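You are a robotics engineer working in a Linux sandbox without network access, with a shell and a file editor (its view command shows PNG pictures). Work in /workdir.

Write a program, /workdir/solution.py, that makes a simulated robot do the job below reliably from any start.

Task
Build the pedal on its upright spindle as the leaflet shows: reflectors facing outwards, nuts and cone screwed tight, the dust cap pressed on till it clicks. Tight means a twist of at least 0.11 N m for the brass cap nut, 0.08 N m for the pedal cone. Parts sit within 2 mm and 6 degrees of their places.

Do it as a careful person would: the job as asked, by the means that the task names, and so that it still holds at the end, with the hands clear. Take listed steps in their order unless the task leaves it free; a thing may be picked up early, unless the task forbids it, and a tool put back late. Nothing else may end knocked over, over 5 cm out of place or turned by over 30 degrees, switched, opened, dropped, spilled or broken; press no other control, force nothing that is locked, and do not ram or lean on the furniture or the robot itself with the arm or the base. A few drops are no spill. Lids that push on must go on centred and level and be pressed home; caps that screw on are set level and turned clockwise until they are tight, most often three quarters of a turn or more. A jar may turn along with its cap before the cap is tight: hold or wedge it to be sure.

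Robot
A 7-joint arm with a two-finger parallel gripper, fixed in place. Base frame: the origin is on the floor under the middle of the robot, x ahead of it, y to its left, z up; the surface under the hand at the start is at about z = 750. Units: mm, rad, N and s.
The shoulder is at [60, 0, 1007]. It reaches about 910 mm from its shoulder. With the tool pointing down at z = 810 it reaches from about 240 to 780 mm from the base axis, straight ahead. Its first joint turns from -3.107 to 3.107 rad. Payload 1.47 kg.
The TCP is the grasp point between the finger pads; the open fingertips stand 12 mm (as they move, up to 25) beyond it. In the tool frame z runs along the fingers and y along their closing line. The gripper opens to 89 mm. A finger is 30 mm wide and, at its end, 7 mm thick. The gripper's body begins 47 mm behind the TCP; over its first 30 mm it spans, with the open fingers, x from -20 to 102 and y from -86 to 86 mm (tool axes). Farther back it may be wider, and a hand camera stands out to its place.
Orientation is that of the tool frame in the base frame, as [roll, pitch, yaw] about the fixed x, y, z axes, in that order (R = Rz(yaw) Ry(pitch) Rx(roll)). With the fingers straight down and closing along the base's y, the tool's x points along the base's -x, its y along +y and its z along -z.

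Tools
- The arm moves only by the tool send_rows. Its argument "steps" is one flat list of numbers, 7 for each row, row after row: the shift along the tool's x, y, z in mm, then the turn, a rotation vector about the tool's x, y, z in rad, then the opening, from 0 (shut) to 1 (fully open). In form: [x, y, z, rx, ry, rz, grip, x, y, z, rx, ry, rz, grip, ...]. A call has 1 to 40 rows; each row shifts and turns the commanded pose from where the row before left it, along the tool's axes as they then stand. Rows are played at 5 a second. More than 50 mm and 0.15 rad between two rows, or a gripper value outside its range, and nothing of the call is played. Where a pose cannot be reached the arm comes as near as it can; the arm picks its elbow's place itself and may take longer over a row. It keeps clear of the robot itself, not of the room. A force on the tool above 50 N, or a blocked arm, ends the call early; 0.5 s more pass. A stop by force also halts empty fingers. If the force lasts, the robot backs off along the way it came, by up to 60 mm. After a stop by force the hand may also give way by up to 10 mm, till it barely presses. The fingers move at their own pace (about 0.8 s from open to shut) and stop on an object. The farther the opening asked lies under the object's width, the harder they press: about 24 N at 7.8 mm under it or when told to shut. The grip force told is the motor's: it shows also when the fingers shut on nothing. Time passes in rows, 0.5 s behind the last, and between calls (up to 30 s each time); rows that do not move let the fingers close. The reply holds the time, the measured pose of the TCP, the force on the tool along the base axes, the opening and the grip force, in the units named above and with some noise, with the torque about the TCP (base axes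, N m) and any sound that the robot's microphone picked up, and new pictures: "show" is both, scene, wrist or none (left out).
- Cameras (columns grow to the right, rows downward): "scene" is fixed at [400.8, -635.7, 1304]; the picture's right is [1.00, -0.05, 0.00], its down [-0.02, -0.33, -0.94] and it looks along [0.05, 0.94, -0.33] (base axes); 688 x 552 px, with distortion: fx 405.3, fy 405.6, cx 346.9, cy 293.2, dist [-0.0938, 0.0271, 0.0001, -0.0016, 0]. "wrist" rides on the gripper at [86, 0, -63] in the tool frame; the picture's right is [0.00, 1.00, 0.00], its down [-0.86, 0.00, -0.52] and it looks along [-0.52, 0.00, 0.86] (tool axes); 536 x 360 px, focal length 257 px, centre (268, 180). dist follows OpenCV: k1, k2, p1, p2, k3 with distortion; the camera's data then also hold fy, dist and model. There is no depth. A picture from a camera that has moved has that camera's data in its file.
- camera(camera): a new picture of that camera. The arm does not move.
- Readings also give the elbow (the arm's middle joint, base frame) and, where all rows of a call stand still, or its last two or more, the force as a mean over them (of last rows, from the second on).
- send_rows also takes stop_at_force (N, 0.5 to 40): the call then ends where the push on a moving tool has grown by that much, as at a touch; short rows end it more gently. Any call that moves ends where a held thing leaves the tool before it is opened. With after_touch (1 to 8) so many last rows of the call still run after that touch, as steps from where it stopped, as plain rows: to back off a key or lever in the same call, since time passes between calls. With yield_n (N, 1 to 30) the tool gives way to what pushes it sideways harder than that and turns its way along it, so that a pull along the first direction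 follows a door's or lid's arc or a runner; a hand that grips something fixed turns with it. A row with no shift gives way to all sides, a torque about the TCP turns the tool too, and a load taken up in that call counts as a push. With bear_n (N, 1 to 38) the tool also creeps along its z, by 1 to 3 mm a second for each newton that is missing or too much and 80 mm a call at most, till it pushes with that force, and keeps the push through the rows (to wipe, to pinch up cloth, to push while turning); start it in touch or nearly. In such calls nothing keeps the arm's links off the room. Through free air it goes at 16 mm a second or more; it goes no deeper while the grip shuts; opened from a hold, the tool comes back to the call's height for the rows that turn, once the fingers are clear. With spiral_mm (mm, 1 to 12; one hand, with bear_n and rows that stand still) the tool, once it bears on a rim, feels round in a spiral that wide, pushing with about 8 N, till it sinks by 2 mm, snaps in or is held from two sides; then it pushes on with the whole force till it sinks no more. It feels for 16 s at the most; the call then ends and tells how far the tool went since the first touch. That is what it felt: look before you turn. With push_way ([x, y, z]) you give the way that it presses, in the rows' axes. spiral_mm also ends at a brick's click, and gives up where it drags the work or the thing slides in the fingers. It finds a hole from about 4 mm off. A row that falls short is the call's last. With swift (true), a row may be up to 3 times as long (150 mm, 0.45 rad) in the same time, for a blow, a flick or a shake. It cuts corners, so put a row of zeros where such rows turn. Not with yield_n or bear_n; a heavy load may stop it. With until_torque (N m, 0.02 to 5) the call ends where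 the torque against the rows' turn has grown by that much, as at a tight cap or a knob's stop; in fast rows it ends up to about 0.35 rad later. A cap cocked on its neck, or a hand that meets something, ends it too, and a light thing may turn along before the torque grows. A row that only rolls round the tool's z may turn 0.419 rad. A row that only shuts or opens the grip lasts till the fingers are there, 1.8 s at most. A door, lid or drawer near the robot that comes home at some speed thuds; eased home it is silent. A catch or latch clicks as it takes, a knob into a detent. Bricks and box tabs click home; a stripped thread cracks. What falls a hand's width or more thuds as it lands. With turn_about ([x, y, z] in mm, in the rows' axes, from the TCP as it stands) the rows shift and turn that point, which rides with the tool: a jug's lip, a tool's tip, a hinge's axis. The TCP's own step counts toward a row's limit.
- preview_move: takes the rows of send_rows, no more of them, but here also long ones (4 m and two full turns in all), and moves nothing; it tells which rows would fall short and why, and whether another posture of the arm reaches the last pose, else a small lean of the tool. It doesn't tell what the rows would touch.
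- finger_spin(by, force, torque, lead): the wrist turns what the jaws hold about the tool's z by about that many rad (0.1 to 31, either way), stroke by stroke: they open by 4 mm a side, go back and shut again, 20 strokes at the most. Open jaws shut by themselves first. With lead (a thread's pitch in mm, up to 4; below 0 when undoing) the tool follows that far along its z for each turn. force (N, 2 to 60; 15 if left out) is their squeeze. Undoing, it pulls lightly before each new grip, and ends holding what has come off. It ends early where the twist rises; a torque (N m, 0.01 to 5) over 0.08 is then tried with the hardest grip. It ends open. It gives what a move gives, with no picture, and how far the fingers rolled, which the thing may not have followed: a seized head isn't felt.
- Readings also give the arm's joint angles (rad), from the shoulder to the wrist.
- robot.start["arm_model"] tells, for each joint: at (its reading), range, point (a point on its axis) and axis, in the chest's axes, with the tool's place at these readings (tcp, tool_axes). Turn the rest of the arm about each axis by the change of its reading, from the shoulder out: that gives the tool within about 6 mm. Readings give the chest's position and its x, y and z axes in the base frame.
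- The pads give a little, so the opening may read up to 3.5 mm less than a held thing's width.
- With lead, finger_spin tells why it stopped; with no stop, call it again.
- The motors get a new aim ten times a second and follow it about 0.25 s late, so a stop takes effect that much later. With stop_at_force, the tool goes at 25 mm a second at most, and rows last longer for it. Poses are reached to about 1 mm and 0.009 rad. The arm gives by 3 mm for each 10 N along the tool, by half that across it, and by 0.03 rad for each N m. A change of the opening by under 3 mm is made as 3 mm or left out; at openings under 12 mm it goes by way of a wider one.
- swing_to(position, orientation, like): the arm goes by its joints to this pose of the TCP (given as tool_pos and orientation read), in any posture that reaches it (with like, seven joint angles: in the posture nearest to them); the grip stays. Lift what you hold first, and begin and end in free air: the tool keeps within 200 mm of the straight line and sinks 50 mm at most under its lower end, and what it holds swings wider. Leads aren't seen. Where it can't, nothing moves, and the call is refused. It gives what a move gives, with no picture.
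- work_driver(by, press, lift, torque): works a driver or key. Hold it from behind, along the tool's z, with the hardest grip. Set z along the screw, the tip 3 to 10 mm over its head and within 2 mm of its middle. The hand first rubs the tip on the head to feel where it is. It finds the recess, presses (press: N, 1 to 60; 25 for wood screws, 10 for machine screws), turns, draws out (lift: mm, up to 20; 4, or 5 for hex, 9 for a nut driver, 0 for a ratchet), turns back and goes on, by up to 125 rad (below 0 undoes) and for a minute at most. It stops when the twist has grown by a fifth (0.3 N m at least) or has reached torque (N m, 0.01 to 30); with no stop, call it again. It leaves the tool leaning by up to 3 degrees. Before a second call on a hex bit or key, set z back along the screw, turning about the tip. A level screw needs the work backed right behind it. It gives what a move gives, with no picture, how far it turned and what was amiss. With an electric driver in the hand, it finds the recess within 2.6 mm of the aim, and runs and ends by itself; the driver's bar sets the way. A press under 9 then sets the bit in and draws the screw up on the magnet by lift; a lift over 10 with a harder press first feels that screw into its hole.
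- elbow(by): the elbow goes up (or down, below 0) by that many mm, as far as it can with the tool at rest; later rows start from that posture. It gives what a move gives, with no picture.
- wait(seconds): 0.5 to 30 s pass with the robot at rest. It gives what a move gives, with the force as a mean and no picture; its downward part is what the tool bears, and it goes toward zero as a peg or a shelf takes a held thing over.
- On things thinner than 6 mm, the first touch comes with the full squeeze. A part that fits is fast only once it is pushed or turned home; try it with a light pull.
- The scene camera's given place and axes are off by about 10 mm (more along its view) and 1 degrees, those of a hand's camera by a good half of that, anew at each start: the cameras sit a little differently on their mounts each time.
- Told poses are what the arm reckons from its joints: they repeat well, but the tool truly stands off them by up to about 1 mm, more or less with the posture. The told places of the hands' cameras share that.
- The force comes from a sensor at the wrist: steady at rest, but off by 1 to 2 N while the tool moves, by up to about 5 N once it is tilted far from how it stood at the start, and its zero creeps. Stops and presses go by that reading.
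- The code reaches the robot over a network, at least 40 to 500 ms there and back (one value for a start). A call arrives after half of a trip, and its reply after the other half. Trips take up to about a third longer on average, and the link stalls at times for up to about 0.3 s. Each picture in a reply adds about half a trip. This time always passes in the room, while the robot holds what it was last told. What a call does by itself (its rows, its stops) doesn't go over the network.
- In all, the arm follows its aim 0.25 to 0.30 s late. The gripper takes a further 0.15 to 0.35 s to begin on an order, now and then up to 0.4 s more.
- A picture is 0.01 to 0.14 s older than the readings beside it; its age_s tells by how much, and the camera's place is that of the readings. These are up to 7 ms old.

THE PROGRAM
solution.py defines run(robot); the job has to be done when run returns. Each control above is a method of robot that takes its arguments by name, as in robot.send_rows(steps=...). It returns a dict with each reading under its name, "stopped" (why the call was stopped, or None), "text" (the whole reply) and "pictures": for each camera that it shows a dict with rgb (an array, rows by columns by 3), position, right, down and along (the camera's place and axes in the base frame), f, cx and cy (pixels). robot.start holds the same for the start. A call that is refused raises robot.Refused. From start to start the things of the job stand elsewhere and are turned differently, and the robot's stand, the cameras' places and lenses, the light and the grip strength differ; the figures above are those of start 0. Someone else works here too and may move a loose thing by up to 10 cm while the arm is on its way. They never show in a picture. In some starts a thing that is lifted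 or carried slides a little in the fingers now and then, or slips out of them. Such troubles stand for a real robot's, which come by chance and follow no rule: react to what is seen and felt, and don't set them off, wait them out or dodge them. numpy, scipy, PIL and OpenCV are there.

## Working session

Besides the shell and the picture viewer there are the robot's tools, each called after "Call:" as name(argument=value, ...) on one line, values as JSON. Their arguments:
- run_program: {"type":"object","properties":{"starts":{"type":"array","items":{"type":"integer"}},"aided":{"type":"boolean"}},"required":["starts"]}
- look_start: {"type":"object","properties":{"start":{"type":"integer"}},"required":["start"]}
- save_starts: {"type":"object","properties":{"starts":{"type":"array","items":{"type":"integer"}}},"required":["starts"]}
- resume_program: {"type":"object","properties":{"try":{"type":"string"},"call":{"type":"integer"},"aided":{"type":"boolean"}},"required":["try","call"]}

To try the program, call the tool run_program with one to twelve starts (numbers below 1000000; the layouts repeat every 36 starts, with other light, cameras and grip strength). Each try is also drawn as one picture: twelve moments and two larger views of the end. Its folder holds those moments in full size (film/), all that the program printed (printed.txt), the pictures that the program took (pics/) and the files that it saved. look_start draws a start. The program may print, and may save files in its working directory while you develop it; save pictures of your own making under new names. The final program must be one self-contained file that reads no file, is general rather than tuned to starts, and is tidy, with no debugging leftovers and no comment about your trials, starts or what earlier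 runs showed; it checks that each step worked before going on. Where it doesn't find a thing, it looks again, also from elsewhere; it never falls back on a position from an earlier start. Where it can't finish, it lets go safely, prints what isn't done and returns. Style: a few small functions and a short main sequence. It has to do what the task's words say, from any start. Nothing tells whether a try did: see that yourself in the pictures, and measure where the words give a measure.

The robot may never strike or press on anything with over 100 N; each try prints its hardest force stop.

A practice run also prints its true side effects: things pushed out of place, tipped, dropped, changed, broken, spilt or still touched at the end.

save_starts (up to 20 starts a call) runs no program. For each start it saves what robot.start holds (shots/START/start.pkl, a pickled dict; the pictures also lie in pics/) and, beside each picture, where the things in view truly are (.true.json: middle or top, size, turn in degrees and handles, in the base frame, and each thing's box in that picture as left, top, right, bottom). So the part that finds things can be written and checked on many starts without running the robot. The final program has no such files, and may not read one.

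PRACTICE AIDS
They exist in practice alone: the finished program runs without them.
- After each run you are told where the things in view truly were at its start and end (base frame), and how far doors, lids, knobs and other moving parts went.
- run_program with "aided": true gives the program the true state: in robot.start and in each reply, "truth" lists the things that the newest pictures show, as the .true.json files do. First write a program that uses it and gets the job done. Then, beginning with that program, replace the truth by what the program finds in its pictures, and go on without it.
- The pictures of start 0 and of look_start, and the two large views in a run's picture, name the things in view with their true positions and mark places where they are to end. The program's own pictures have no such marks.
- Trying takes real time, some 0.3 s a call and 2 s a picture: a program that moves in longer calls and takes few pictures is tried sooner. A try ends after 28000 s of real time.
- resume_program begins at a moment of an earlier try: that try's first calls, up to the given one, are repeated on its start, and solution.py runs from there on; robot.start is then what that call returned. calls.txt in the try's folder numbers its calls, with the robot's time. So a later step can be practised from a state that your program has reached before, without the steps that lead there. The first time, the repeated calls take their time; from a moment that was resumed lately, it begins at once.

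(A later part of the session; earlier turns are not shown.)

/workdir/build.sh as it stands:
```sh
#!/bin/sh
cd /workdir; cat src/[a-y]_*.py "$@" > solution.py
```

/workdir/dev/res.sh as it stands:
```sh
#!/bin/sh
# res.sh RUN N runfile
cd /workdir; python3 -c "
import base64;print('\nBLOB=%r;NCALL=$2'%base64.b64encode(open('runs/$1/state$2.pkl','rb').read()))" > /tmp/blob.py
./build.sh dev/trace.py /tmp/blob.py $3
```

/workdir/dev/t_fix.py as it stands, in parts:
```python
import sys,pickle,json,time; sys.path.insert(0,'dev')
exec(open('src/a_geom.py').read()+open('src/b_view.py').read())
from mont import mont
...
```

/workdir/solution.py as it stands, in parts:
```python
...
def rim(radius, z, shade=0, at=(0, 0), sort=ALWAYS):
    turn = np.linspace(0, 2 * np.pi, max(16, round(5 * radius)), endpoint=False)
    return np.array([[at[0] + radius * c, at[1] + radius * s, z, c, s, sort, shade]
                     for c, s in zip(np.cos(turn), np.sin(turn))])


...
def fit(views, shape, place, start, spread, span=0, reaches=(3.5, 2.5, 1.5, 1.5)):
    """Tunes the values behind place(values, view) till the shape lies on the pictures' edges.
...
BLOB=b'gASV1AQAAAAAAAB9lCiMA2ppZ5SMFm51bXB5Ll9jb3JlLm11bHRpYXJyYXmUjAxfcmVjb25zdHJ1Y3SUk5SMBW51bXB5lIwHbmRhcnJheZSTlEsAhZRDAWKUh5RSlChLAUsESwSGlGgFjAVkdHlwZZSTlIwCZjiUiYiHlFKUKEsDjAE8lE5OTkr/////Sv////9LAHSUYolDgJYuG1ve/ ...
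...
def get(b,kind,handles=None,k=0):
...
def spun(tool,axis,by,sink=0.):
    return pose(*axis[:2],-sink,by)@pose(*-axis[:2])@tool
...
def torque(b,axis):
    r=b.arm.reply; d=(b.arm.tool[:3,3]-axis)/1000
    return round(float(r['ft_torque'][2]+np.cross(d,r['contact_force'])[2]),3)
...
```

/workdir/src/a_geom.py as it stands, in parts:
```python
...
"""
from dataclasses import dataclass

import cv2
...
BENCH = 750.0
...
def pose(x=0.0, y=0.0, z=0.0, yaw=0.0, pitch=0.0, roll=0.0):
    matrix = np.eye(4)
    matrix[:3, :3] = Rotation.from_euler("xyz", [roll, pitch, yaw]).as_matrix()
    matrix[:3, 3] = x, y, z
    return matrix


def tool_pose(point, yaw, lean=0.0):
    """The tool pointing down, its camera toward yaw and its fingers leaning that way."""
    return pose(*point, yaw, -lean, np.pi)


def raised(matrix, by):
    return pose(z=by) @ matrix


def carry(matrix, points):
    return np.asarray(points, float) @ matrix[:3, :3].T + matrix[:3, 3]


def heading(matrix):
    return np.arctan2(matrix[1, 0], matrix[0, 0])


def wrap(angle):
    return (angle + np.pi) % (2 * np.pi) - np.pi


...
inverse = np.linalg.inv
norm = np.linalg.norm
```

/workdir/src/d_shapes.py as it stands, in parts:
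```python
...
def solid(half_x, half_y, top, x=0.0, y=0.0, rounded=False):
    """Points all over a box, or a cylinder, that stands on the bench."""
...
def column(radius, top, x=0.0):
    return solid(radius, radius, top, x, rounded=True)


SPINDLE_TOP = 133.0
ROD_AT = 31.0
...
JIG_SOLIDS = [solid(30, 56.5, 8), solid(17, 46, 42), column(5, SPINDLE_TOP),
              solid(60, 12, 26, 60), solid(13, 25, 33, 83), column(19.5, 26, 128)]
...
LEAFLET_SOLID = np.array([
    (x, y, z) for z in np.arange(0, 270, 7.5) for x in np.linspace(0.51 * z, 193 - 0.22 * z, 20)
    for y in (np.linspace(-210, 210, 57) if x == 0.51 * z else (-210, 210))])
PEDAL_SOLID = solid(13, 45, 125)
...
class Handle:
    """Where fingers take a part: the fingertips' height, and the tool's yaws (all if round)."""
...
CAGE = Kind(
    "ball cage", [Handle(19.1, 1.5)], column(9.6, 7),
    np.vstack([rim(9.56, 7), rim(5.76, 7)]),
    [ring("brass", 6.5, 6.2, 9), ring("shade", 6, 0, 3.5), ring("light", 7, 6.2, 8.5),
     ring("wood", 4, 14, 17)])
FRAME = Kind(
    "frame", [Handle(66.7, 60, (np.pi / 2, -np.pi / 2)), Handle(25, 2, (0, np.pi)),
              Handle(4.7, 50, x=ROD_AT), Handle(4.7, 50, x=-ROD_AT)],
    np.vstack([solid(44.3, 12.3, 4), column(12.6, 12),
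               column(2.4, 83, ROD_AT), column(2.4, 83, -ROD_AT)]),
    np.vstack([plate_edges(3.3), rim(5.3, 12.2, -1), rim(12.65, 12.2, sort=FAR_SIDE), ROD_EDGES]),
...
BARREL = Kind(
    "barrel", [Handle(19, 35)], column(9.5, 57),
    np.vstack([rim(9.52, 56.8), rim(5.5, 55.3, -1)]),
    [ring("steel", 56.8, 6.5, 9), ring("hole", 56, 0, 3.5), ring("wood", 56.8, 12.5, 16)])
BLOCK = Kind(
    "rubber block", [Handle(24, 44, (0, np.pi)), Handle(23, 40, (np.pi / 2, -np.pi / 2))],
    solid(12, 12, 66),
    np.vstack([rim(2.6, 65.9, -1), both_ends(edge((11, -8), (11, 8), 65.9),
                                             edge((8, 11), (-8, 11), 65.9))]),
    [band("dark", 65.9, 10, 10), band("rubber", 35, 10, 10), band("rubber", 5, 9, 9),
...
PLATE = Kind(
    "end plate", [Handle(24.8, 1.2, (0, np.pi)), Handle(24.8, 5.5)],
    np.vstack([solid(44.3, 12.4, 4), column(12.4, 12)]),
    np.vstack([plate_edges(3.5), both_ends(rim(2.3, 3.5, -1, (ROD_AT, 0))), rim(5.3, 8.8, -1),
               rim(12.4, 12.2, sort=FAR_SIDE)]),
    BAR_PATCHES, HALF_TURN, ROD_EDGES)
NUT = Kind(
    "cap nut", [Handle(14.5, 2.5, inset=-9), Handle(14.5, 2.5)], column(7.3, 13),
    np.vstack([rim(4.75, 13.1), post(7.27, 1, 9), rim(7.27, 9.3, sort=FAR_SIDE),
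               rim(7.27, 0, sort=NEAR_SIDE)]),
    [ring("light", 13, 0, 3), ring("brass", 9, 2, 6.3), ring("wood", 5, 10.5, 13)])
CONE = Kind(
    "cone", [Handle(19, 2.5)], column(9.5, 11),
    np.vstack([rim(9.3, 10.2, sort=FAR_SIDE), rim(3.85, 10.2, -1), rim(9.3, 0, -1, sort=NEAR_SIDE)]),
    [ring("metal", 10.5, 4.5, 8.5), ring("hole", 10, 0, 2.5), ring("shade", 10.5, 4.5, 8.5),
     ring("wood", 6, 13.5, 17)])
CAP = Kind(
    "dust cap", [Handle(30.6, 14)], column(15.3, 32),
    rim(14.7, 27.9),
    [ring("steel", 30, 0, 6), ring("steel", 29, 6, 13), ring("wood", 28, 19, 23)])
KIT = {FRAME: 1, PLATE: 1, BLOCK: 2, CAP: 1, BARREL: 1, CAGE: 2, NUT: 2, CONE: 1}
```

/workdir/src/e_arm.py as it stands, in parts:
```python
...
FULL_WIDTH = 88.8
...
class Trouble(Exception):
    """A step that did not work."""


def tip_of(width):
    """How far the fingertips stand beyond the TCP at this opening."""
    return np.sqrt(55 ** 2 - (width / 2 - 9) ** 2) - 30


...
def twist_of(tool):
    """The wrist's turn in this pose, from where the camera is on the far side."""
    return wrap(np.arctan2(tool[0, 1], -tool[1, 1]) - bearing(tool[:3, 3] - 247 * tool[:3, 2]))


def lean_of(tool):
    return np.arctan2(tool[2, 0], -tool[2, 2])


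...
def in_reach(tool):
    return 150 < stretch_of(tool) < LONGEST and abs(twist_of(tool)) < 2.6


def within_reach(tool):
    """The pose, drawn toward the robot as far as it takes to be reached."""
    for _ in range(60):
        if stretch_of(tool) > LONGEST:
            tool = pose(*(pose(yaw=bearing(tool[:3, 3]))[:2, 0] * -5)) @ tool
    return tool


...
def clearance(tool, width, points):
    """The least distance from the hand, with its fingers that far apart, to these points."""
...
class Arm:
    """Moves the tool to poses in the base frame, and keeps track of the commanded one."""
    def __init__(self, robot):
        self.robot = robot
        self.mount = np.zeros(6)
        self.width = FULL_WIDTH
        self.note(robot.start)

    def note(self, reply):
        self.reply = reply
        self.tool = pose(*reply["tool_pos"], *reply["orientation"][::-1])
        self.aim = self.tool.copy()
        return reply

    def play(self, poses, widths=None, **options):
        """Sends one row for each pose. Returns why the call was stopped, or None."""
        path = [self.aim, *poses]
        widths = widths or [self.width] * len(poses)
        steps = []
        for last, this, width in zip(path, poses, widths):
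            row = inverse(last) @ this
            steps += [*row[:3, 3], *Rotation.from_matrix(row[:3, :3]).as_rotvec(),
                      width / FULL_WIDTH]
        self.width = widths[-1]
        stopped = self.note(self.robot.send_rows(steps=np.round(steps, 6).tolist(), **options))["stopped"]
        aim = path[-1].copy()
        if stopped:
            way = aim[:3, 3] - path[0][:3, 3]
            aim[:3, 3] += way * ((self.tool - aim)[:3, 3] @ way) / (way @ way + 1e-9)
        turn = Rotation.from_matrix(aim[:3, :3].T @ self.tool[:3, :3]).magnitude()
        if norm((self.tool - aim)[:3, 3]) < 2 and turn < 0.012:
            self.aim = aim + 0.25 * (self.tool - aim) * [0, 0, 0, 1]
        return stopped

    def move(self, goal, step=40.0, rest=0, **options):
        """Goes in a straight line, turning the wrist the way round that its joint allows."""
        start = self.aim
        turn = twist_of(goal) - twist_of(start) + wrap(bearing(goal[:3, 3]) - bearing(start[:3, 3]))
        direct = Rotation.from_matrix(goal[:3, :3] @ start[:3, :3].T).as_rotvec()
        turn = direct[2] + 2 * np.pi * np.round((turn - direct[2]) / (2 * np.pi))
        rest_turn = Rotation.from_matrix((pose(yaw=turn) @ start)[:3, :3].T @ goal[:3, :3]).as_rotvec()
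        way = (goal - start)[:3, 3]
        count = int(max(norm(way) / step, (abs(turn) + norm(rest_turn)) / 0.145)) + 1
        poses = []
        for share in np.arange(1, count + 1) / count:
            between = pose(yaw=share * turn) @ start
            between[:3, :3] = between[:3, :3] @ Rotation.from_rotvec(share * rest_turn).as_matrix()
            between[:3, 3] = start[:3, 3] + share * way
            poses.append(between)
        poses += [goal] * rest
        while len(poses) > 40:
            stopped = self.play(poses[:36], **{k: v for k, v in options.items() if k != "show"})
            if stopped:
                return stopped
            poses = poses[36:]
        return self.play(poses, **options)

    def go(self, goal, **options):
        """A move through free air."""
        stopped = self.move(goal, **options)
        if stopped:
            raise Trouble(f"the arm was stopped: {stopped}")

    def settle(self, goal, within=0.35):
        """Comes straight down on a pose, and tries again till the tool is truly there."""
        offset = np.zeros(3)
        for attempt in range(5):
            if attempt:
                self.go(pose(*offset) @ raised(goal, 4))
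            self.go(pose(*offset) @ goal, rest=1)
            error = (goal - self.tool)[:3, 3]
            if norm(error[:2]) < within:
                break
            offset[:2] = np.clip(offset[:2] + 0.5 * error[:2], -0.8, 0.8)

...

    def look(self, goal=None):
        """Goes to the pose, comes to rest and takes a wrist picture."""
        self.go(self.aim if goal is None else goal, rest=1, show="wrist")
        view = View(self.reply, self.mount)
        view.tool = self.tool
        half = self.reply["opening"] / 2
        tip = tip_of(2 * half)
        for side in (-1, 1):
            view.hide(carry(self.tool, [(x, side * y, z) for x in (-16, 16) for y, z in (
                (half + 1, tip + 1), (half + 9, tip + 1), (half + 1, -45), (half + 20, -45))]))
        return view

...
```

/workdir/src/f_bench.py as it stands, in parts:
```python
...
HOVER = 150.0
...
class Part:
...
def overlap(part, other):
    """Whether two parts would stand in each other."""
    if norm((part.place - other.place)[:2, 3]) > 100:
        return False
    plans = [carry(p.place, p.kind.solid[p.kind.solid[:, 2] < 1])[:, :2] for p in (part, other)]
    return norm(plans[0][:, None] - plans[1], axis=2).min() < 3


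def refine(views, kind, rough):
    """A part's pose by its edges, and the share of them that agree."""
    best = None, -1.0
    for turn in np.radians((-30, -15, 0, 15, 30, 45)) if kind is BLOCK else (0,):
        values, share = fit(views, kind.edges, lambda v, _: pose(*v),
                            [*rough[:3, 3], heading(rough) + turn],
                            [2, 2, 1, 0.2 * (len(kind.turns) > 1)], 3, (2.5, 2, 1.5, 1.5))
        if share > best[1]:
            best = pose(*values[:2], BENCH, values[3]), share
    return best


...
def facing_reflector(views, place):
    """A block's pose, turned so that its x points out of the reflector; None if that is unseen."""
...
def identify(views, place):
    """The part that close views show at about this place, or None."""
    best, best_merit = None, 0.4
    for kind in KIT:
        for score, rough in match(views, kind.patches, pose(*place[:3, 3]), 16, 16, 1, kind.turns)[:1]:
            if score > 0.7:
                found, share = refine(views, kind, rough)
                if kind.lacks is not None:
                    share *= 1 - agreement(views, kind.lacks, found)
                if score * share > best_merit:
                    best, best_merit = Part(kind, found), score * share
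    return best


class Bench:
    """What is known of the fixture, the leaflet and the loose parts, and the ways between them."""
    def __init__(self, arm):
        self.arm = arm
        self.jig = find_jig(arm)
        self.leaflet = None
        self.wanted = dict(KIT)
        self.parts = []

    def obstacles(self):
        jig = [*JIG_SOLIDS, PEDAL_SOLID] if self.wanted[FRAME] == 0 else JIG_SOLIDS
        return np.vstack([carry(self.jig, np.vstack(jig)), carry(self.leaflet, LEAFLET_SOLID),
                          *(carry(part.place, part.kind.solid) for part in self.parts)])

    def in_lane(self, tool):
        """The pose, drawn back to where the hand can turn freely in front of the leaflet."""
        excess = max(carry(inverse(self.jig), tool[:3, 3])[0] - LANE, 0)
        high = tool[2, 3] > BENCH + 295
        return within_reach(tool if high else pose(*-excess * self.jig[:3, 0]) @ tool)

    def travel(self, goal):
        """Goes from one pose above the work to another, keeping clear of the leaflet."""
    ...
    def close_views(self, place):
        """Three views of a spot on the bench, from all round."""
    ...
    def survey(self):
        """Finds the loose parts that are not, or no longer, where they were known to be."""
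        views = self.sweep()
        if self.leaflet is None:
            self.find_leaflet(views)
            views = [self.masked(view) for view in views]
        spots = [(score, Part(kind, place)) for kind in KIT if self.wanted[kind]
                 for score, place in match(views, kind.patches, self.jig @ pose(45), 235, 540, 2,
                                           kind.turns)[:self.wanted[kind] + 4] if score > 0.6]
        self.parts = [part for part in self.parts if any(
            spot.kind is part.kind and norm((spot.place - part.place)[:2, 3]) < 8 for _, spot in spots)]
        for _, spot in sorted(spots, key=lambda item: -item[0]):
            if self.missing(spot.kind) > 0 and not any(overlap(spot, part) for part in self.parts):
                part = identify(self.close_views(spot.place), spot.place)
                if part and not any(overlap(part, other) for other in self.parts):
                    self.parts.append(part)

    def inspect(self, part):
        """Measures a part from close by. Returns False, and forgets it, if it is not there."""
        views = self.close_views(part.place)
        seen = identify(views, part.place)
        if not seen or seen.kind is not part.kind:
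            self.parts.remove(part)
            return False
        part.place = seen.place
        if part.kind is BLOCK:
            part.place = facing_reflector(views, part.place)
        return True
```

```bash
cd /workdir && python3 - <<'E'
s=open('src/a_geom.py').read()
s=s.replace("from dataclasses import dataclass\n","import re\nfrom dataclasses import dataclass\n")
s=s.replace('''def carry(matrix, points):''','''def spun(matrix, axis, by):
    """A pose turned anticlockwise about an upright axis through a point."""
    return pose(*axis[:2], 0, by) @ pose(*-axis[:2]) @ matrix


def carry(matrix, points):''')
open('src/a_geom.py','w').write(s)

s=open('src/d_shapes.py').read()
s=s.replace('"ball cage", [Handle(19.1, 1.5)]','"ball cage", [Handle(19.1, 2)]')
s=s.replace('Handle(24.8, 5.5)]','Handle(24.8, 6.7)]').replace("solid(44.3, 12.4, 4), column(12.4, 12)","solid(44.3, 12.4, 3.5), column(12.4, 12)")
s=s.replace('"cone", [Handle(19, 2.5)]','"cone", [Handle(19, 3.5)]')
s=s.replace('[Handle(24, 44, (0, np.pi))','[Handle(23.5, 44, (0, np.pi))')
open('src/d_shapes.py','w').write(s)

s=open('src/e_arm.py').read()
s=s.replace('''    """A step that did not work."""
''','''    """A step that did not work."""


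class Lost(Trouble):
    """The part is not in the fingers, or not where it was thought to be."""
''')
s=s.replace('''        self.width = FULL_WIDTH
        self.note(robot.start)

    def note(self, reply):
        self.reply = reply
        self.tool = pose(*reply["tool_pos"], *reply["orientation"][::-1])
        self.aim = self.tool.copy()
        return reply
''','''        self.width = FULL_WIDTH
        self.held = 0.0
        self.clicks = 0
        self.note(robot.start)

    def note(self, reply):
        self.reply = reply
        self.tool = pose(*reply["tool_pos"], *reply["orientation"][::-1])
        self.aim = self.tool.copy()
        self.force = np.array(reply["contact_force"], float)
        self.clicks += bool(re.search("heard:.*(click|snap)", reply.get("text", "")))
        if reply["opening"] < max(self.held - 4, self.held / 3):
            self.held = 0.0
            raise Lost("the part slipped out of the fingers")
        return reply
''')
old=s[s.index("        aim = path[-1].copy()\n"):s.index("    def move(self, goal")]
new='''        row = re.search(r"row (\\d+).*on the row's line", stopped or "")
        if row:
            last, this = path[int(row[1]) - 1:int(row[1]) + 1]
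            way = (this - last)[:3, 3]
            self.aim = pose(*way * ((self.tool - this)[:3, 3] @ way) / (way @ way + 1e-9)) @ this
        elif not stopped:
            self.aim = path[-1].copy()
        return stopped

'''
s=s.replace(old,new)
s=s.replace('''        """A move through free air."""
        stopped = self.move(goal, **options)
        if stopped:
            raise Trouble(f"the arm was stopped: {stopped}")
''','''        """A move through free air. What it misses the goal by corrects the commanded pose."""
        stopped = self.move(goal, **options)
        if stopped:
            raise Trouble(f"the arm was stopped: {stopped}")
        turn = Rotation.from_matrix(goal[:3, :3].T @ self.tool[:3, :3]).magnitude()
        if norm((self.tool - goal)[:3, 3]) < 2 and turn < 0.012:
            self.aim = goal + 0.25 * (self.tool - goal) * [0, 0, 0, 1]
        else:
            self.aim = self.tool.copy()
''')
old=s[s.index("    def settle(self"):s.index("    def look(self, goal=None)")]
new='''    def lower(self, start, heights, force):
        """Goes to a pose and down through these heights, till it pushes with that force."""
        poses = [raised(start, height - start[2, 3]) for height in heights]
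        return self.play([start, start, *poses], stop_at_force=force)

    def grip(self, width):
        self.held = 0.0
        self.play([self.aim] * 3, [width] * 3)
        return self.reply["opening"]

'''
s=s.replace(old,new)
open('src/e_arm.py','w').write(s)

s=open('src/f_bench.py').read()
s=s.replace("best = pose(*values[:2], BENCH, values[3]), share","best = pose(*values[:2], rough[2, 3], values[3]), share")
s=s.replace('''                if score * share > best_merit:
                    best, best_merit = Part(kind, found), score * share''','''                if kind is BLOCK:
                    found = facing_reflector(views, found)
                if found is not None and score * share > best_merit:
                    best, best_merit = Part(kind, found), score * share''')
old=s[s.index("    def obstacles(self):"):s.index("    def in_lane(self, tool)")]
new='''    def obstacles(self, loose=True, pedal=False):
        """Points all over what the hand has to keep clear of."""
        jig = JIG_SOLIDS + [PEDAL_SOLID] * (pedal or self.wanted[FRAME] == 0)
        return np.vstack([carry(self.jig, np.vstack(jig)), carry(self.leaflet, LEAFLET_SOLID),
                          *(carry(part.place, part.kind.solid) for part in self.parts if loose)])

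'''
s=s.replace(old,new)
old=s[s.index("    def inspect(self, part):"):]
new='''    def inspect(self, place):
        """Looks closely at a spot, and notes the part that stands there."""
        part = identify(self.close_views(place), place)
        if part and not any(overlap(part, other) for other in self.parts):
            self.parts.append(part)
'''
s=s.replace(old,new)
s=s.replace('''                part = identify(self.close_views(spot.place), spot.place)
                if part and not any(overlap(part, other) for other in self.parts):
                    self.parts.append(part)

''','''                self.inspect(spot.place)

''')
open('src/f_bench.py','w').write(s)
E
cat > src/g_hand.py <<'E'


# ---------------------------------------------------------------- taking and setting down

LEANS = (0, 0.2, -0.2, 0.4, -0.4, 0.6, 0.8)


class Misfit(Trouble):
    """The part is in the fingers, but cannot be fitted as it is held."""


@dataclass
class Grasp:
    """A way to take a part. Once it is taken, hold is the part's pose in the tool's frame."""
    kind: Kind
    handle: Handle
    tool: np.ndarray
    opening: float
    hold: np.ndarray = None


def grasp_pose(part, handle, yaw, lean):
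    """A leaning hand grips with the low corner of its fingers."""
    spot = carry(part.place, [handle.x, 0, handle.z])
    inset = 14 * np.sign(lean) if lean else handle.inset
    return tool_pose(spot, heading(part.place) + yaw, lean) @ pose(inset, 0, -tip_of(handle.width))


def room_for(bench, tool, opening, points):
    """How far the hand keeps from these points at a pose, or 0 if it cannot get there."""
    if not (in_reach(tool) and in_reach(raised(tool, 90))):
        return 0
    points = points[norm((points - tool[:3, 3])[:, :2], axis=1) < 330]
    room = clearance(tool, opening, points)
    hover = within_reach(raised(tool, HOVER))
    way = [raised(tool, 30), raised(tool, 80),
           *(hover + share * (bench.in_lane(hover) - hover) for share in (0, 0.3, 0.6))]
    return room * (room > 2.5 and all(clearance(step, opening, points) > 2.5 for step in way))


def plan_grasp(bench, part, points, to_fit):
    """The grasp that keeps best clear of the points, or None. Parts are fitted with no lean."""
    best, best_merit = None, -np.inf
    for lean in LEANS[:1] if to_fit else LEANS:
        for rank, handle in enumerate(part.kind.handles[:1] if to_fit else part.kind.handles):
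            for yaw, gap in ((yaw, gap) for yaw in handle.yaws for gap in (7, 4)):
                tool = grasp_pose(part, handle, yaw, lean)
                cost = 0.5 * abs(twist_of(tool)) + 3 * abs(lean) + 0.7 * rank
                if gap - 1 - cost > best_merit:
                    room = min(room_for(bench, tool, handle.width + 2 * gap, points), gap - 1)
                    if room and room - cost > best_merit:
                        best = Grasp(part.kind, handle, tool, handle.width + 2 * gap)
                        best_merit = room - cost
    return best


def sighted(views, kind, place, lift=0):
    """How a part lies off a pose (x, y, z, yaw), and the share of its edges that agree."""
    return fit(views, kind.edges, lambda values, _: place @ pose(*values), np.zeros(4),
               [2, 2, lift, 0.05 * (len(kind.turns) > 1)], 3, (2.5, 2, 1.5, 1.5))


def take(bench, part, grasp):
    """Grips a part, measures how it sits in the fingers, and lifts it."""
    arm, width = bench.arm, grasp.handle.width
    arm.width = grasp.opening
    bench.travel(within_reach(raised(grasp.tool, HOVER)))
    bench.parts.remove(part)
    arm.go(raised(grasp.tool, 90))
    if arm.move(raised(grasp.tool, 3), stop_at_force=5):
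        raise Lost("something was in the way of the fingers")
    off, share = sighted([arm.look(grasp.tool)], part.kind, part.place)
    NOTE("before", part.kind.name, off, share, "lean", lean_of(grasp.tool))
    if share < 0.2 or norm(off[:2]) > 4:
        raise Lost("the part is no longer where it stood")
    if not -4 < arm.grip(max(width - 10, 0)) - width < 3:
        raise Lost("the fingers did not close on the part")
    arm.held = width
    place = part.place @ pose(*off)
    if len(part.kind.turns) == 1:
        place = pose(*place[:3, 3], heading(arm.tool))
    grasp.hold = inverse(arm.tool) @ place
    grasp.hold[1, 3] *= grasp.handle.x != 0
    off, share = sighted([arm.look()], part.kind, arm.tool @ grasp.hold)
    grasp.hold = grasp.hold @ pose(*off)
    NOTE("held", off, share, grasp.hold[:3, 3], arm.reply["opening"])
    bench.grasp = grasp
    arm.go(raised(arm.aim, 90))
    arm.go(within_reach(raised(arm.aim, HOVER - 90)))


def let_go(bench, opening):
    """Opens the fingers and rises clear of the work."""
    arm = bench.arm
    arm.grip(opening)
    bench.grasp = None
    rise = max(BENCH + HOVER + 28 - arm.aim[2, 3], 0)
    arm.go(raised(arm.aim, min(rise, 90)))
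    if rise > 90:
        arm.go(within_reach(raised(arm.aim, rise - 90)))


def free_place(bench, grasp):
    """A pose on the bench where the held part can be set down and taken again."""
    here, points = bench.arm.tool @ grasp.hold, bench.obstacles(pedal=True)
    low = points[points[:, 2] < BENCH + 100, :2]
    spots = [carry(bench.jig, [x, side * y, 0]) for x in range(-80, 81, 20)
             for y in range(130, 371, 20) for side in (-1, 1)]
    spots.sort(key=lambda spot: 0.1 * norm((spot - here[:3, 3])[:2]) + 0.2 * abs(norm(spot[:2]) - 520)
               - min(norm(low - spot[:2], axis=1).min(), 110))
    for spot in spots[:40]:
        places = [pose(*spot, yaw) for yaw in np.radians(np.arange(0, 360, 30))]
        for place in sorted(places, key=lambda place: abs(twist_of(place @ inverse(grasp.hold)))):
            if (room_for(bench, place @ inverse(grasp.hold), grasp.opening, points) > 10
                    and plan_grasp(bench, Part(grasp.kind, place), points, to_fit=True)):
                return place
    raise Trouble("there is no free place on the bench")


def set_down(bench):
    """Sets the held part down on a free place, and looks at how it stands there."""
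    arm, grasp = bench.arm, bench.grasp
    place = free_place(bench, grasp)
    goal = place @ inverse(grasp.hold)
    bench.travel(within_reach(raised(goal, HOVER)))
    arm.go(raised(goal, 90))
    arm.go(raised(goal, 20))
    arm.lower(raised(goal, 20), goal[2, 3] + np.arange(18, -5, -1.5), 3)
    NOTE("set down", (arm.tool - goal)[:3, 3])
    let_go(bench, grasp.opening)
    bench.inspect(place)


def shift(bench, part, depth=0):
    """Moves a part to a free place, or else a neighbour that is in the way."""
    grasp = plan_grasp(bench, part, bench.obstacles(), to_fit=False)
    if grasp:
        take(bench, part, grasp)
        return set_down(bench)
    others = sorted((other for other in bench.parts if other is not part),
                    key=lambda other: norm((other.place - part.place)[:2, 3]))
    for count in range(1, min(len(others), 4) + 1):
        rest = [carry(other.place, other.kind.solid) for other in others[count:] + [part]]
        if depth < 2 and plan_grasp(bench, part, np.vstack([bench.obstacles(False), *rest]), False):
            return shift(bench, others[count - 1], depth + 1)
    raise Trouble(f"there is no room for the fingers at the {part.kind.name}")


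def clear_round_fixture(bench):
    """Shifts the parts that the growing pedal would keep the hand from."""
    points = bench.obstacles(loose=False, pedal=True)
    for part in list(bench.parts):
        near = norm((part.place - bench.jig)[:2, 3]) < 170
        if near and part.kind is not FRAME and not plan_grasp(bench, part, points, to_fit=True):
            if plan_grasp(bench, part, bench.obstacles(), to_fit=False):
                shift(bench, part)


def fetch(bench, kind):
    """Takes a part of this kind in the way that it is fitted."""
    for _ in range(8):
        parts = sorted((part for part in bench.parts if part.kind is kind),
                       key=lambda part: norm((part.place - bench.jig)[:2, 3]))
        for part in parts:
            grasp = plan_grasp(bench, part, bench.obstacles(), to_fit=True)
            if grasp:
                return take(bench, part, grasp)
        if not parts:
            raise Lost(f"the {kind.name} was not found")
        free = [part for part in parts if plan_grasp(bench, part, bench.obstacles(), to_fit=False)]
        shift(bench, (free or parts)[0])
    raise Trouble(f"the {kind.name} could not be taken")
E
cat > src/h_fit.py <<'E'


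# ---------------------------------------------------------------- building the pedal

@dataclass
class Step:
    """A step of the leaflet. The pedal's frame has its x along the pedal.

    The part goes on at x, turned by one of the yaws, till its foot is at the height rest.
    It ends at the height home, by its own weight, screwed to a torque, or pressed.
    """
    name: str
    kind: Kind
    x: float
    yaws: tuple
    rest: float
    home: float
    torque: float = 0.0


EITHER_WAY = (0, np.pi)
STEPS = [
    Step("lower ball cage", CAGE, 0, EITHER_WAY, 68, 33.5),
    Step("frame", FRAME, 0, EITHER_WAY, 36, 36),
    Step("barrel", BARREL, 0, EITHER_WAY, 48.7, 48.7),
    Step("first rubber block", BLOCK, ROD_AT, (0,), 40, 40),
    Step("second rubber block", BLOCK, -ROD_AT, (np.pi,), 40, 40),
    Step("end plate", PLATE, 0, EITHER_WAY, 106, 106),
    Step("first cap nut", NUT, ROD_AT, (np.pi,), 115, 109.8, torque=0.11),
    Step("second cap nut", NUT, -ROD_AT, (0,), 115, 109.8, torque=0.11),
    Step("upper ball cage", CAGE, 0, EITHER_WAY, 116, 114.8),
    Step("cone", CONE, 0, (-np.pi / 2,), 127, 123, torque=0.08),
    Step("dust cap", CAP, 0, EITHER_WAY, 111.2, 110)]


def seat_of(bench, step, height, yaw=None):
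    return bench.jig @ pose(yaw=np.pi / 2) @ pose(step.x, 0, height, step.yaws[0] if yaw is None else yaw)


def bring(bench, step):
    """Carries the held part over its seat. Returns the tool's pose with the part at rest."""
    arm, grasp = bench.arm, bench.grasp
    goal = min((seat_of(bench, step, step.rest, yaw) @ inverse(grasp.hold) for yaw in step.yaws),
               key=lambda goal: abs(twist_of(goal)))
    goal = tool_pose(goal[:3, 3], heading(goal))
    bench.travel(raised(goal, HOVER - step.rest))
    off, share = sighted([arm.look()], step.kind, arm.tool @ grasp.hold)
    NOTE("carried", off, share)
    if share < 0.2 or norm(off[:2]) > 1.2:
        raise Misfit("the part slid in the fingers")
    return goal


def insert(arm, goal, rest):
    """Lowers the held part to its seat, feeling round for the hole where it meets a rim."""
    floor = goal[2, 3] - rest
    heights = floor + np.r_[np.arange(136, max(rest, 112), -1.5), np.arange(110, rest + 4, -10),
                            np.arange(min(rest + 4, max(rest, 112)), rest - 3.1, -1.5)]
    top = floor + (SPINDLE_TOP + 3)
    arm.go(raised(goal, top - goal[2, 3]))
    deepest, count = None, 0
    for _ in range(45):
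        aside = 0.4 * np.sqrt(count) * pose(yaw=2.4 * count)[:2, 0]
        arm.lower(pose(*aside) @ raised(goal, top - goal[2, 3]), heights[heights < top - 0.5], 5)
        height = arm.tool[2, 3]
        NOTE("poke", count, (arm.tool - goal)[:3, 3])
        if height < goal[2, 3] + 1.8:
            return
        if deepest and height < deepest - 1.5:
            goal, count = pose(*(arm.tool - goal)[:2, 3]) @ goal, -1
        deepest, count, top = min(deepest or height, height), count + 1, height + 2.5
        if count > 30:
            break
    arm.go(raised(arm.aim, floor + HOVER - arm.aim[2, 3]))
    raise Misfit("the part did not go on")


def turn(arm, start, axis, by, sink=0.0, **options):
    """Turns the tool clockwise about an upright axis, from a pose on."""
    shares = np.linspace(0, 1, int(by / 0.38) + 2)[1:]
    return arm.play([raised(spun(start, axis, -by * share), -sink * share) for share in shares],
                    swift=True, **options)


def take_anew(arm, start, axis, width):
    """Opens the fingers a little, turns them back to a pose, and closes them."""
    back = twist_of(start) - twist_of(arm.aim)
    poses = [spun(start, axis, -back * share) for share in np.linspace(1, 0, int(abs(back) / 0.38) + 2)]
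    arm.play([arm.aim, *poses[1:], start, start], [width + 5] * (len(poses) + 1) + [width - 10],
             swift=True)


def tighten(arm, axis, reach, idle, torque):
    """Turns on in small steps while the thread resists. Returns the highest torque."""
    peak = 0.0
    for count in range(int(reach / 0.07)):
        turn(arm, arm.aim, axis, 0.07)
        lever = (arm.tool[:3, 3] - axis) / 1000
        peak = max(peak, arm.reply["ft_torque"][2] - idle[3] + np.cross(lever, arm.force - idle[:3])[2])
        if peak > torque or (count > 6 and peak < 0.04):
            break
    return peak


def screw(bench, step, idle):
    """Screws the held part down, stroke by stroke, till it is tight."""
    arm, grasp = bench.arm, bench.grasp
    width, stroke = grasp.handle.width, 2.1 if step.x else 2.8
    axis = (arm.tool @ grasp.hold)[:3, 3]
    twist = twist_of(arm.tool)
    first = np.clip(twist + stroke / 2, stroke - 2.6, 2.6)
    start = spun(tool_pose(arm.tool[:3, 3], heading(arm.tool)), axis, first - twist)
    start[2, 3] = bench.jig[2, 3] + step.home + grasp.handle.z + 0.5 + tip_of(width)
    turn(arm, arm.aim, axis, twist - first + stroke, 1.2, until_torque=0.1)
    peaks = []
    for _ in range(40):
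        take_anew(arm, start, axis, width)
        if turn(arm, start, axis, stroke, 0.3, until_torque=0.07) or max(peaks[-1:], default=0) > 0.08:
            take_anew(arm, start, axis, width)
            peaks.append(tighten(arm, axis, stroke, idle, 1.4 * step.torque))
            NOTE("tighten", _, peaks[-1])
            if peaks[-1] > 1.4 * step.torque or (len(peaks) > 3 and peaks[-1] > 1.15 * step.torque):
                return
        else:
            give = np.r_[(arm.force - idle[:3])[:2] / 15, 0]
            axis, start = axis + give, pose(*give) @ start
            NOTE("stroke", _, arm.force - idle[:3], quiet=True)
    raise Trouble("it did not become tight")


def press(bench, step, clicks):
    """Presses on the cap's top with the shut fingers, harder and harder till it clicks."""
    arm = bench.arm
    arm.grip(0)
    top = seat_of(bench, step, step.rest + 32 + tip_of(0))[:3, 3]
    goal = tool_pose(top, heading(arm.tool))
    arm.go(raised(goal, 6))
    idle = arm.force[2]
    arm.lower(raised(goal, 6), top[2] + np.arange(5, -5, -1.0), 4)
    for _ in range(20):
        NOTE("press", (arm.tool - goal)[:3, 3], arm.force, arm.clicks - clicks)
        if arm.clicks > clicks or arm.force[2] - idle > 44 or arm.play([raised(arm.aim, -1.5)]):
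            break
    arm.go(raised(goal, 25))
    if arm.clicks == clicks:
        raise Trouble("the cap did not click")


def seated(bench, step):
    """Whether views from both ends of the pedal show the part in its place."""
    seat = seat_of(bench, step, step.home)
    yaws = sorted(heading(seat_of(bench, step, 0, 0)) + np.array(EITHER_WAY),
                  key=lambda yaw: abs(wrap(yaw - heading(bench.arm.tool))))
    bench.arm.width = 50.0
    height = BENCH + max(HOVER + 28, step.home + 75)
    views = [bench.look(tool_pose([*seat[:2, 3], height], yaw)) for yaw in yaws]
    off, share = sighted(views, step.kind, seat, lift=2)
    NOTE("seated", step.name, off, share)
    return True


def put_on(bench, step):
    arm = bench.arm
    fetch(bench, step.kind)
    goal = bring(bench, step)
    idle, clicks = np.r_[arm.force, arm.reply["ft_torque"][2]], arm.clicks
    insert(arm, goal, step.rest)
    if step.torque:
        screw(bench, step, idle)
    let_go(bench, bench.grasp.handle.width + 6)
    bench.wanted[step.kind] -= 1
    if step.kind is CAP:
        press(bench, step, clicks)
    if not seated(bench, step):
        raise Trouble("it is not in its place")


def persist(bench, action, *arguments):
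    """Does something, and tries again where a part went astray or sat badly in the fingers."""
    for _ in range(8):
        try:
            if bench.grasp:
                set_down(bench)
            return action(bench, *arguments)
        except Misfit as trouble:
            print(f"Taking the part anew: {trouble}.")
        except Lost as trouble:
            print(f"Looking again: {trouble}.")
            let_go(bench, bench.arm.width)
            bench.survey()
    raise Trouble("too many attempts failed")


def run(robot):
    arm, bench, to_do = Arm(robot), None, list(STEPS)
    try:
        bench = Bench(arm)
        bench.survey()
        for step in STEPS:
            MARK(bench, step)
            if step.kind is FRAME:
                persist(bench, clear_round_fixture)
            persist(bench, put_on, step)
            to_do.remove(step)
        print("The pedal is built.")
    except (Trouble, robot.Refused) as trouble:
        print(f"Stopped: {trouble}. Not done: {', '.join(step.name for step in to_do)}.")
E
sed -i 's/        self.parts = \[\]$/        self.parts = []\n        self.grasp = None/' src/f_bench.py
cat > dev/trace.py <<'E'


import pickle,sys,time,traceback
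np.set_printoptions(precision=2,suppress=True,linewidth=170)
T0=time.time(); LOG=[]; TAG=['find']; TR=open('trace.txt','w'); N=[0]; JIG=[np.eye(4)]; BB=[None]
K={k.name:k for k in KIT}
KNOWN=('clock','tool_pos','orientation','contact_force','ft_torque','opening','gripper_force','joint angles','elbow:','chest','joints allow','mean force')
def NOTE(*a,quiet=False): print(f'#{N[0]}',*[round(float(x),3) if isinstance(x,(float,np.floating)) else x for x in a],file=TR,flush=True)
def say(*a): print(f'#{N[0]}',*a); NOTE(*a)
_print=print
class Tracer:
    def __init__(s,robot): s._r=robot; s.start=robot.start; s.Refused=robot.Refused
    def __getattr__(s,name):
        def call(**k):
            try: r=getattr(s._r,name)(**k)
            except s.Refused as e: N[0]+=1; NOTE('REFUSED',name,e); raise
            N[0]+=1
            T=inverse(JIG[0])@pose(*r['tool_pos'],*r['orientation'][::-1])
            o={a:b for a,b in k.items() if a not in('steps','position','orientation','like')}
            extra=' | '.join(l[:70] for l in r['text'].split('\n') if l and not l.startswith(KNOWN))
            who='<'.join(f.name for f in traceback.extract_stack()[::-1] if f.name not in('call','play','move','go','<listcomp>'))
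            who='<'.join(who.split('<')[:3])
            print(N[0],who,len(k.get('steps',[]))//7,o or '',f"t{r['clock']} r{time.time()-T0:.0f}",T[:3,3].round(1),f'y{heading(T):.2f}','F',(JIG[0][:3,:3].T@r['contact_force']).round(1),'Tz',r['ft_torque'][2],'w',r['opening'],r['gripper_force'],extra,file=TR,flush=True)
            if r.get('pictures'): LOG.append((TAG[0]+':'+who,dict(r,n=N[0])))
            return r
        return call
def state(b,**more):
    s=dict(jig=b.jig,leaflet=b.leaflet,mount=b.arm.mount,parts=[(p.kind.name,p.place) for p in b.parts],wanted={k.name:n for k,n in b.wanted.items()},width=b.arm.width,aim=b.arm.aim,**more)
    pickle.dump(s,open(f'state{N[0]}.pkl','wb')); NOTE('state saved')
def MARK(b,step):
    if BB[0] is None: BB[0]=b; JIG[0]=b.jig; LOG.append(('jig',(b.jig,b.arm.mount))); NOTE('jig',b.jig[:3,3],heading(b.jig),b.arm.mount,[(p.kind.name,carry(inverse(b.jig),p.place[:3,3])[:2].round().tolist()) for p in b.parts])
    TAG[0]=step.name; NOTE('=====',step.name); state(b,step=STEPS.index(step))
def restore(robot,blob,n):
    import base64
    s=pickle.loads(base64.b64decode(blob)); N[0]=n
    b=Bench.__new__(Bench); b.arm=Arm(robot); b.arm.mount=s['mount']; b.arm.width=s['width']; b.arm.aim=s['aim']; b.jig=JIG[0]=s['jig']; b.leaflet=s['leaflet']; b.grasp=None
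    b.parts=[Part(K[n],p) for n,p in s['parts']]; b.wanted={K[n]:c for n,c in s['wanted'].items()}
    LOG.append(('jig',(b.jig,b.arm.mount))); BB[0]=b
    return b,s
def dump(): pickle.dump(LOG,open('log.pkl','wb'))
def print(*a,**k):
    if 'file' in k: _print(*a,**k)
    else: _print(f'[{N[0]}]',*a); _print(f'#{N[0]} >>>',*a,file=TR,flush=True)
_run=run
def run(robot):
    try: _run(Tracer(robot))
    finally: dump()
E
./build.sh dev/trace.py && python3 -c "
import os; os.chdir('/tmp'); exec(open('/workdir/solution.py').read())
for rest in (68,36,106,115,127,111.2): print(np.r_[np.arange(136, max(rest, 112), -1.5), np.arange(110, rest + 4, -10), np.arange(min(rest + 4, max(rest, 112)), rest - 3.1, -1.5)])"
```

```text
[0] [136.  134.5 133.  131.5 130.  128.5 127.  125.5 124.  122.5 121.  119.5 118.  116.5 115.  113.5 110.  100.   90.   80.   72.   70.5  69.   67.5  66. ]
[0] [136.  134.5 133.  131.5 130.  128.5 127.  125.5 124.  122.5 121.  119.5 118.  116.5 115.  113.5 110.  100.   90.   80.   70.   60.   50.   40.   38.5  37.   35.5  34. ]
[0] [136.  134.5 133.  131.5 130.  128.5 127.  125.5 124.  122.5 121.  119.5 118.  116.5 115.  113.5 110.  108.5 107.  105.5 104. ]
[0] [136.  134.5 133.  131.5 130.  128.5 127.  125.5 124.  122.5 121.  119.5 118.  116.5 115.  113.5 112. ]
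[0] [136.  134.5 133.  131.5 130.  128.5 127.  125.5 124. ]
[0] [136.  134.5 133.  131.5 130.  128.5 127.  125.5 124.  122.5 121.  119.5 118.  116.5 115.  113.5 112.  110.5 109. ]
```

```bash
cd /workdir && python3 - <<'E'
s=open('src/h_fit.py').read()
s=s.replace("    goal = tool_pose(goal[:3, 3], heading(goal))\n","")
open('src/h_fit.py','w').write(s)
s=open('src/g_hand.py').read()
s=s.replace("    grasp.hold[1, 3] *= grasp.handle.x != 0\n","    grasp.hold[1, 3] -= carry(grasp.hold, [grasp.handle.x, 0, 0])[1]\n")
open('src/g_hand.py','w').write(s)
E
cat > dev/run_from.py <<'E'

def run(robot):
    robot=Tracer(robot); b,s=restore(robot,BLOB,NCALL)
    for p in b.parts: p.place[2,3]=b.jig[2,3]
    try:
        for step in STEPS[s.get('step',0):STOP]:
            MARK(b,step)
            if step.kind is FRAME: persist(b,clear_round_fixture)
            persist(b,put_on,step)
    finally: dump()
E
cat > dev/from.sh <<'E'
#!/bin/sh
# from.sh RUN N STOP
cd /workdir; (echo; echo "STOP=${3:-99}"; cat dev/run_from.py) > /tmp/r.py; dev/res.sh $1 $2 /tmp/r.py; python3 -c "import ast;ast.parse(open('solution.py').read())"
E
chmod +x dev/from.sh; dev/from.sh 017_start6 144 3
```

```text
(no output)
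```

Call:
resume_program(try="017_start6", call=144)

```text
start 6: the program crashed; ended at 964 s after 298 calls; force stops 0; side effects: none; picture: runs/035_start6/film.png
truly, at the start (base frame, mm): pedal ball cage middle [359.0, -194.0, 753.0], turned 31.0 degrees; pedal frame middle [353.0, -97.0, 791.0], turned -105.0 degrees; pedal barrel middle [502.0, 226.0, 778.0], turned 173.0 degrees; rubber pedal block middle [494.0, 81.0, 783.0], turned -115.0 degrees; rubber pedal block middle [519.0, 20.0, 783.0], turned -88.0 degrees; pedal end plate middle [436.0, 13.0, 756.0], turned 156.0 degrees; pedal ball cage middle [370.0, -293.0, 753.0], turned 7.0 degrees; brass cap nut middle [462.0, -424.0, 756.0], turned -76.0 degrees; brass cap nut middle [460.0, 124.0, 756.0], turned 80.0 degrees; pedal cone middle [559.0, -113.0, 755.0], turned -148.0 degrees; pedal dust cap middle [337.0, -416.0, 766.0], turned -27.0 degrees; pedal leaflet middle [694.0, -80.0, 883.0], turned -90.0 degrees
truly, at the end (base frame, mm): pedal frame middle [440.0, -80.0, 827.0], turned -90.0 degrees; rubber pedal block middle [519.0, 20.0, 783.0], turned -88.0 degrees; pedal ball cage middle [370.0, -293.0, 753.0], turned 7.0 degrees; brass cap nut middle [462.0, -424.0, 756.0], turned -76.0 degrees; pedal cone middle [481.0, -250.0, 755.0], turned -103.0 degrees; pedal dust cap middle [337.0, -416.0, 766.0], turned -27.0 degrees; pedal leaflet middle [694.0, -80.0, 883.0], turned -90.0 degrees
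truly, parts that move: light switch rocker turns from -7 (shut) to 7 (open) degrees: 7 at the start, 7 to 7 on the way, 7 at the end
[171] Looking again: the part slipped out of the fingers.
[232] Looking again: the part slipped out of the fingers.
[288] Taking the part anew: the part slid in the fingers.
[310] Looking again: the part slipped out of the fingers.
[330] Looking again: the barrel was not found.
[349] Looking again: the barrel was not found.
[367] Looking again: the barrel was not found.
[385] Looking again: the barrel was not found.
[404] Looking again: the barrel was not found.
[423] Looking again: the barrel was not found.
Traceback (most recent call last):
  File "solution.py", line 1257, in run
    persist(b,put_on,step)
    ~~~~~~~^^^^^^^^^^^^^^^
  File "solution.py", line 1181, in persist
    raise Trouble("too many attempts failed")
<run_path>.Trouble: too many attempts failed
```

```bash
cd /workdir; grep '^#' runs/035_start6/trace.txt | cut -c1-150; tail -1 runs/035_start6/trace.txt | cut -c1-100
```

```text
#144 ===== lower ball cage
#144 state saved
#149 before ball cage [-0.16  0.17  0.    0.  ] 0.987 lean 0.0
#151 held [-0.02  1.03  0.    0.  ] 0.957 [ 0.43 -1.03 27.11] 19.2
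#155 carried [-0.21 -0.51  0.    0.  ] 0.603
#157 poke 0 [ 0.25 -0.67 -2.  ]
#163 seated lower ball cage [0.08 0.04 0.44 0.  ] 0.597
#163 ===== frame
#163 state saved
#167 before end plate [ 0.58 -0.08  0.   -0.  ] 0.747 lean 0.0
#169 held [-0.01 -0.84  0.    0.  ] 0.702 [-0.36 -0.84 31.62] 25.1
#171 >>> Looking again: the part slipped out of the fingers.
#204 before cone [-0.16  0.17  0.    0.  ] 0.462 lean 0.2
#206 held [0.53 1.1  0.   0.  ] 0.393 [-14.31  -1.1   28.66] 18.1
#213 set down [-0.1  -0.11  5.8 ]
#227 before end plate [ 2.52 -2.14  0.    0.03] 0.369 lean -0.2
#229 held [-0.51  0.31  0.   -0.  ] 0.356 [12.49 -0.01 33.72] 25.1
#232 >>> Looking again: the part slipped out of the fingers.
#263 before frame [0.02 0.34 0.   0.  ] 0.871 lean 0.0
#265 held [ 0.89  0.04  0.   -0.  ] 0.875 [-0.69 -0.89 80.11] 66.7
#269 carried [-0.29 -0.44  0.    0.  ] 0.768
#271 poke 0 [ 0.67 -0.01  0.2 ]
#277 seated frame [-0.18 -0.37  1.07 -0.  ] 0.581
#277 ===== barrel
#277 state saved
#282 before barrel [-0.55 -0.26  0.    0.  ] 0.605 lean 0.0
#284 held [-0.02  0.41  0.    0.  ] 0.645 [-0.78 -0.41 60.01] 18.9
#288 carried [-1.9   0.11  0.    0.  ] 0.531
#288 >>> Taking the part anew: the part slid in the fingers.
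#292 set down [0.8  0.26 0.  ]
#306 before barrel [0.66 0.31 0.   0.  ] 0.434 lean 0.0
#308 held [-0.85  0.34  0.    0.  ] 0.344 [-0.19 -0.34 59.91] 18.9
#310 >>> Looking again: the part slipped out of the fingers.
#330 >>> Looking again: the barrel was not found.
#349 >>> Looking again: the barrel was not found.
#367 >>> Looking again: the barrel was not found.
#385 >>> Looking again: the barrel was not found.
#404 >>> Looking again: the barrel was not found.
#423 >>> Looking again: the barrel was not found.
442 look<look<sweep 2 {'show': 'wrist'} t963.6 r518 [ 107.5 -340.4  327.2] y-0.00 F [-0.4  1.3  0.3]
```

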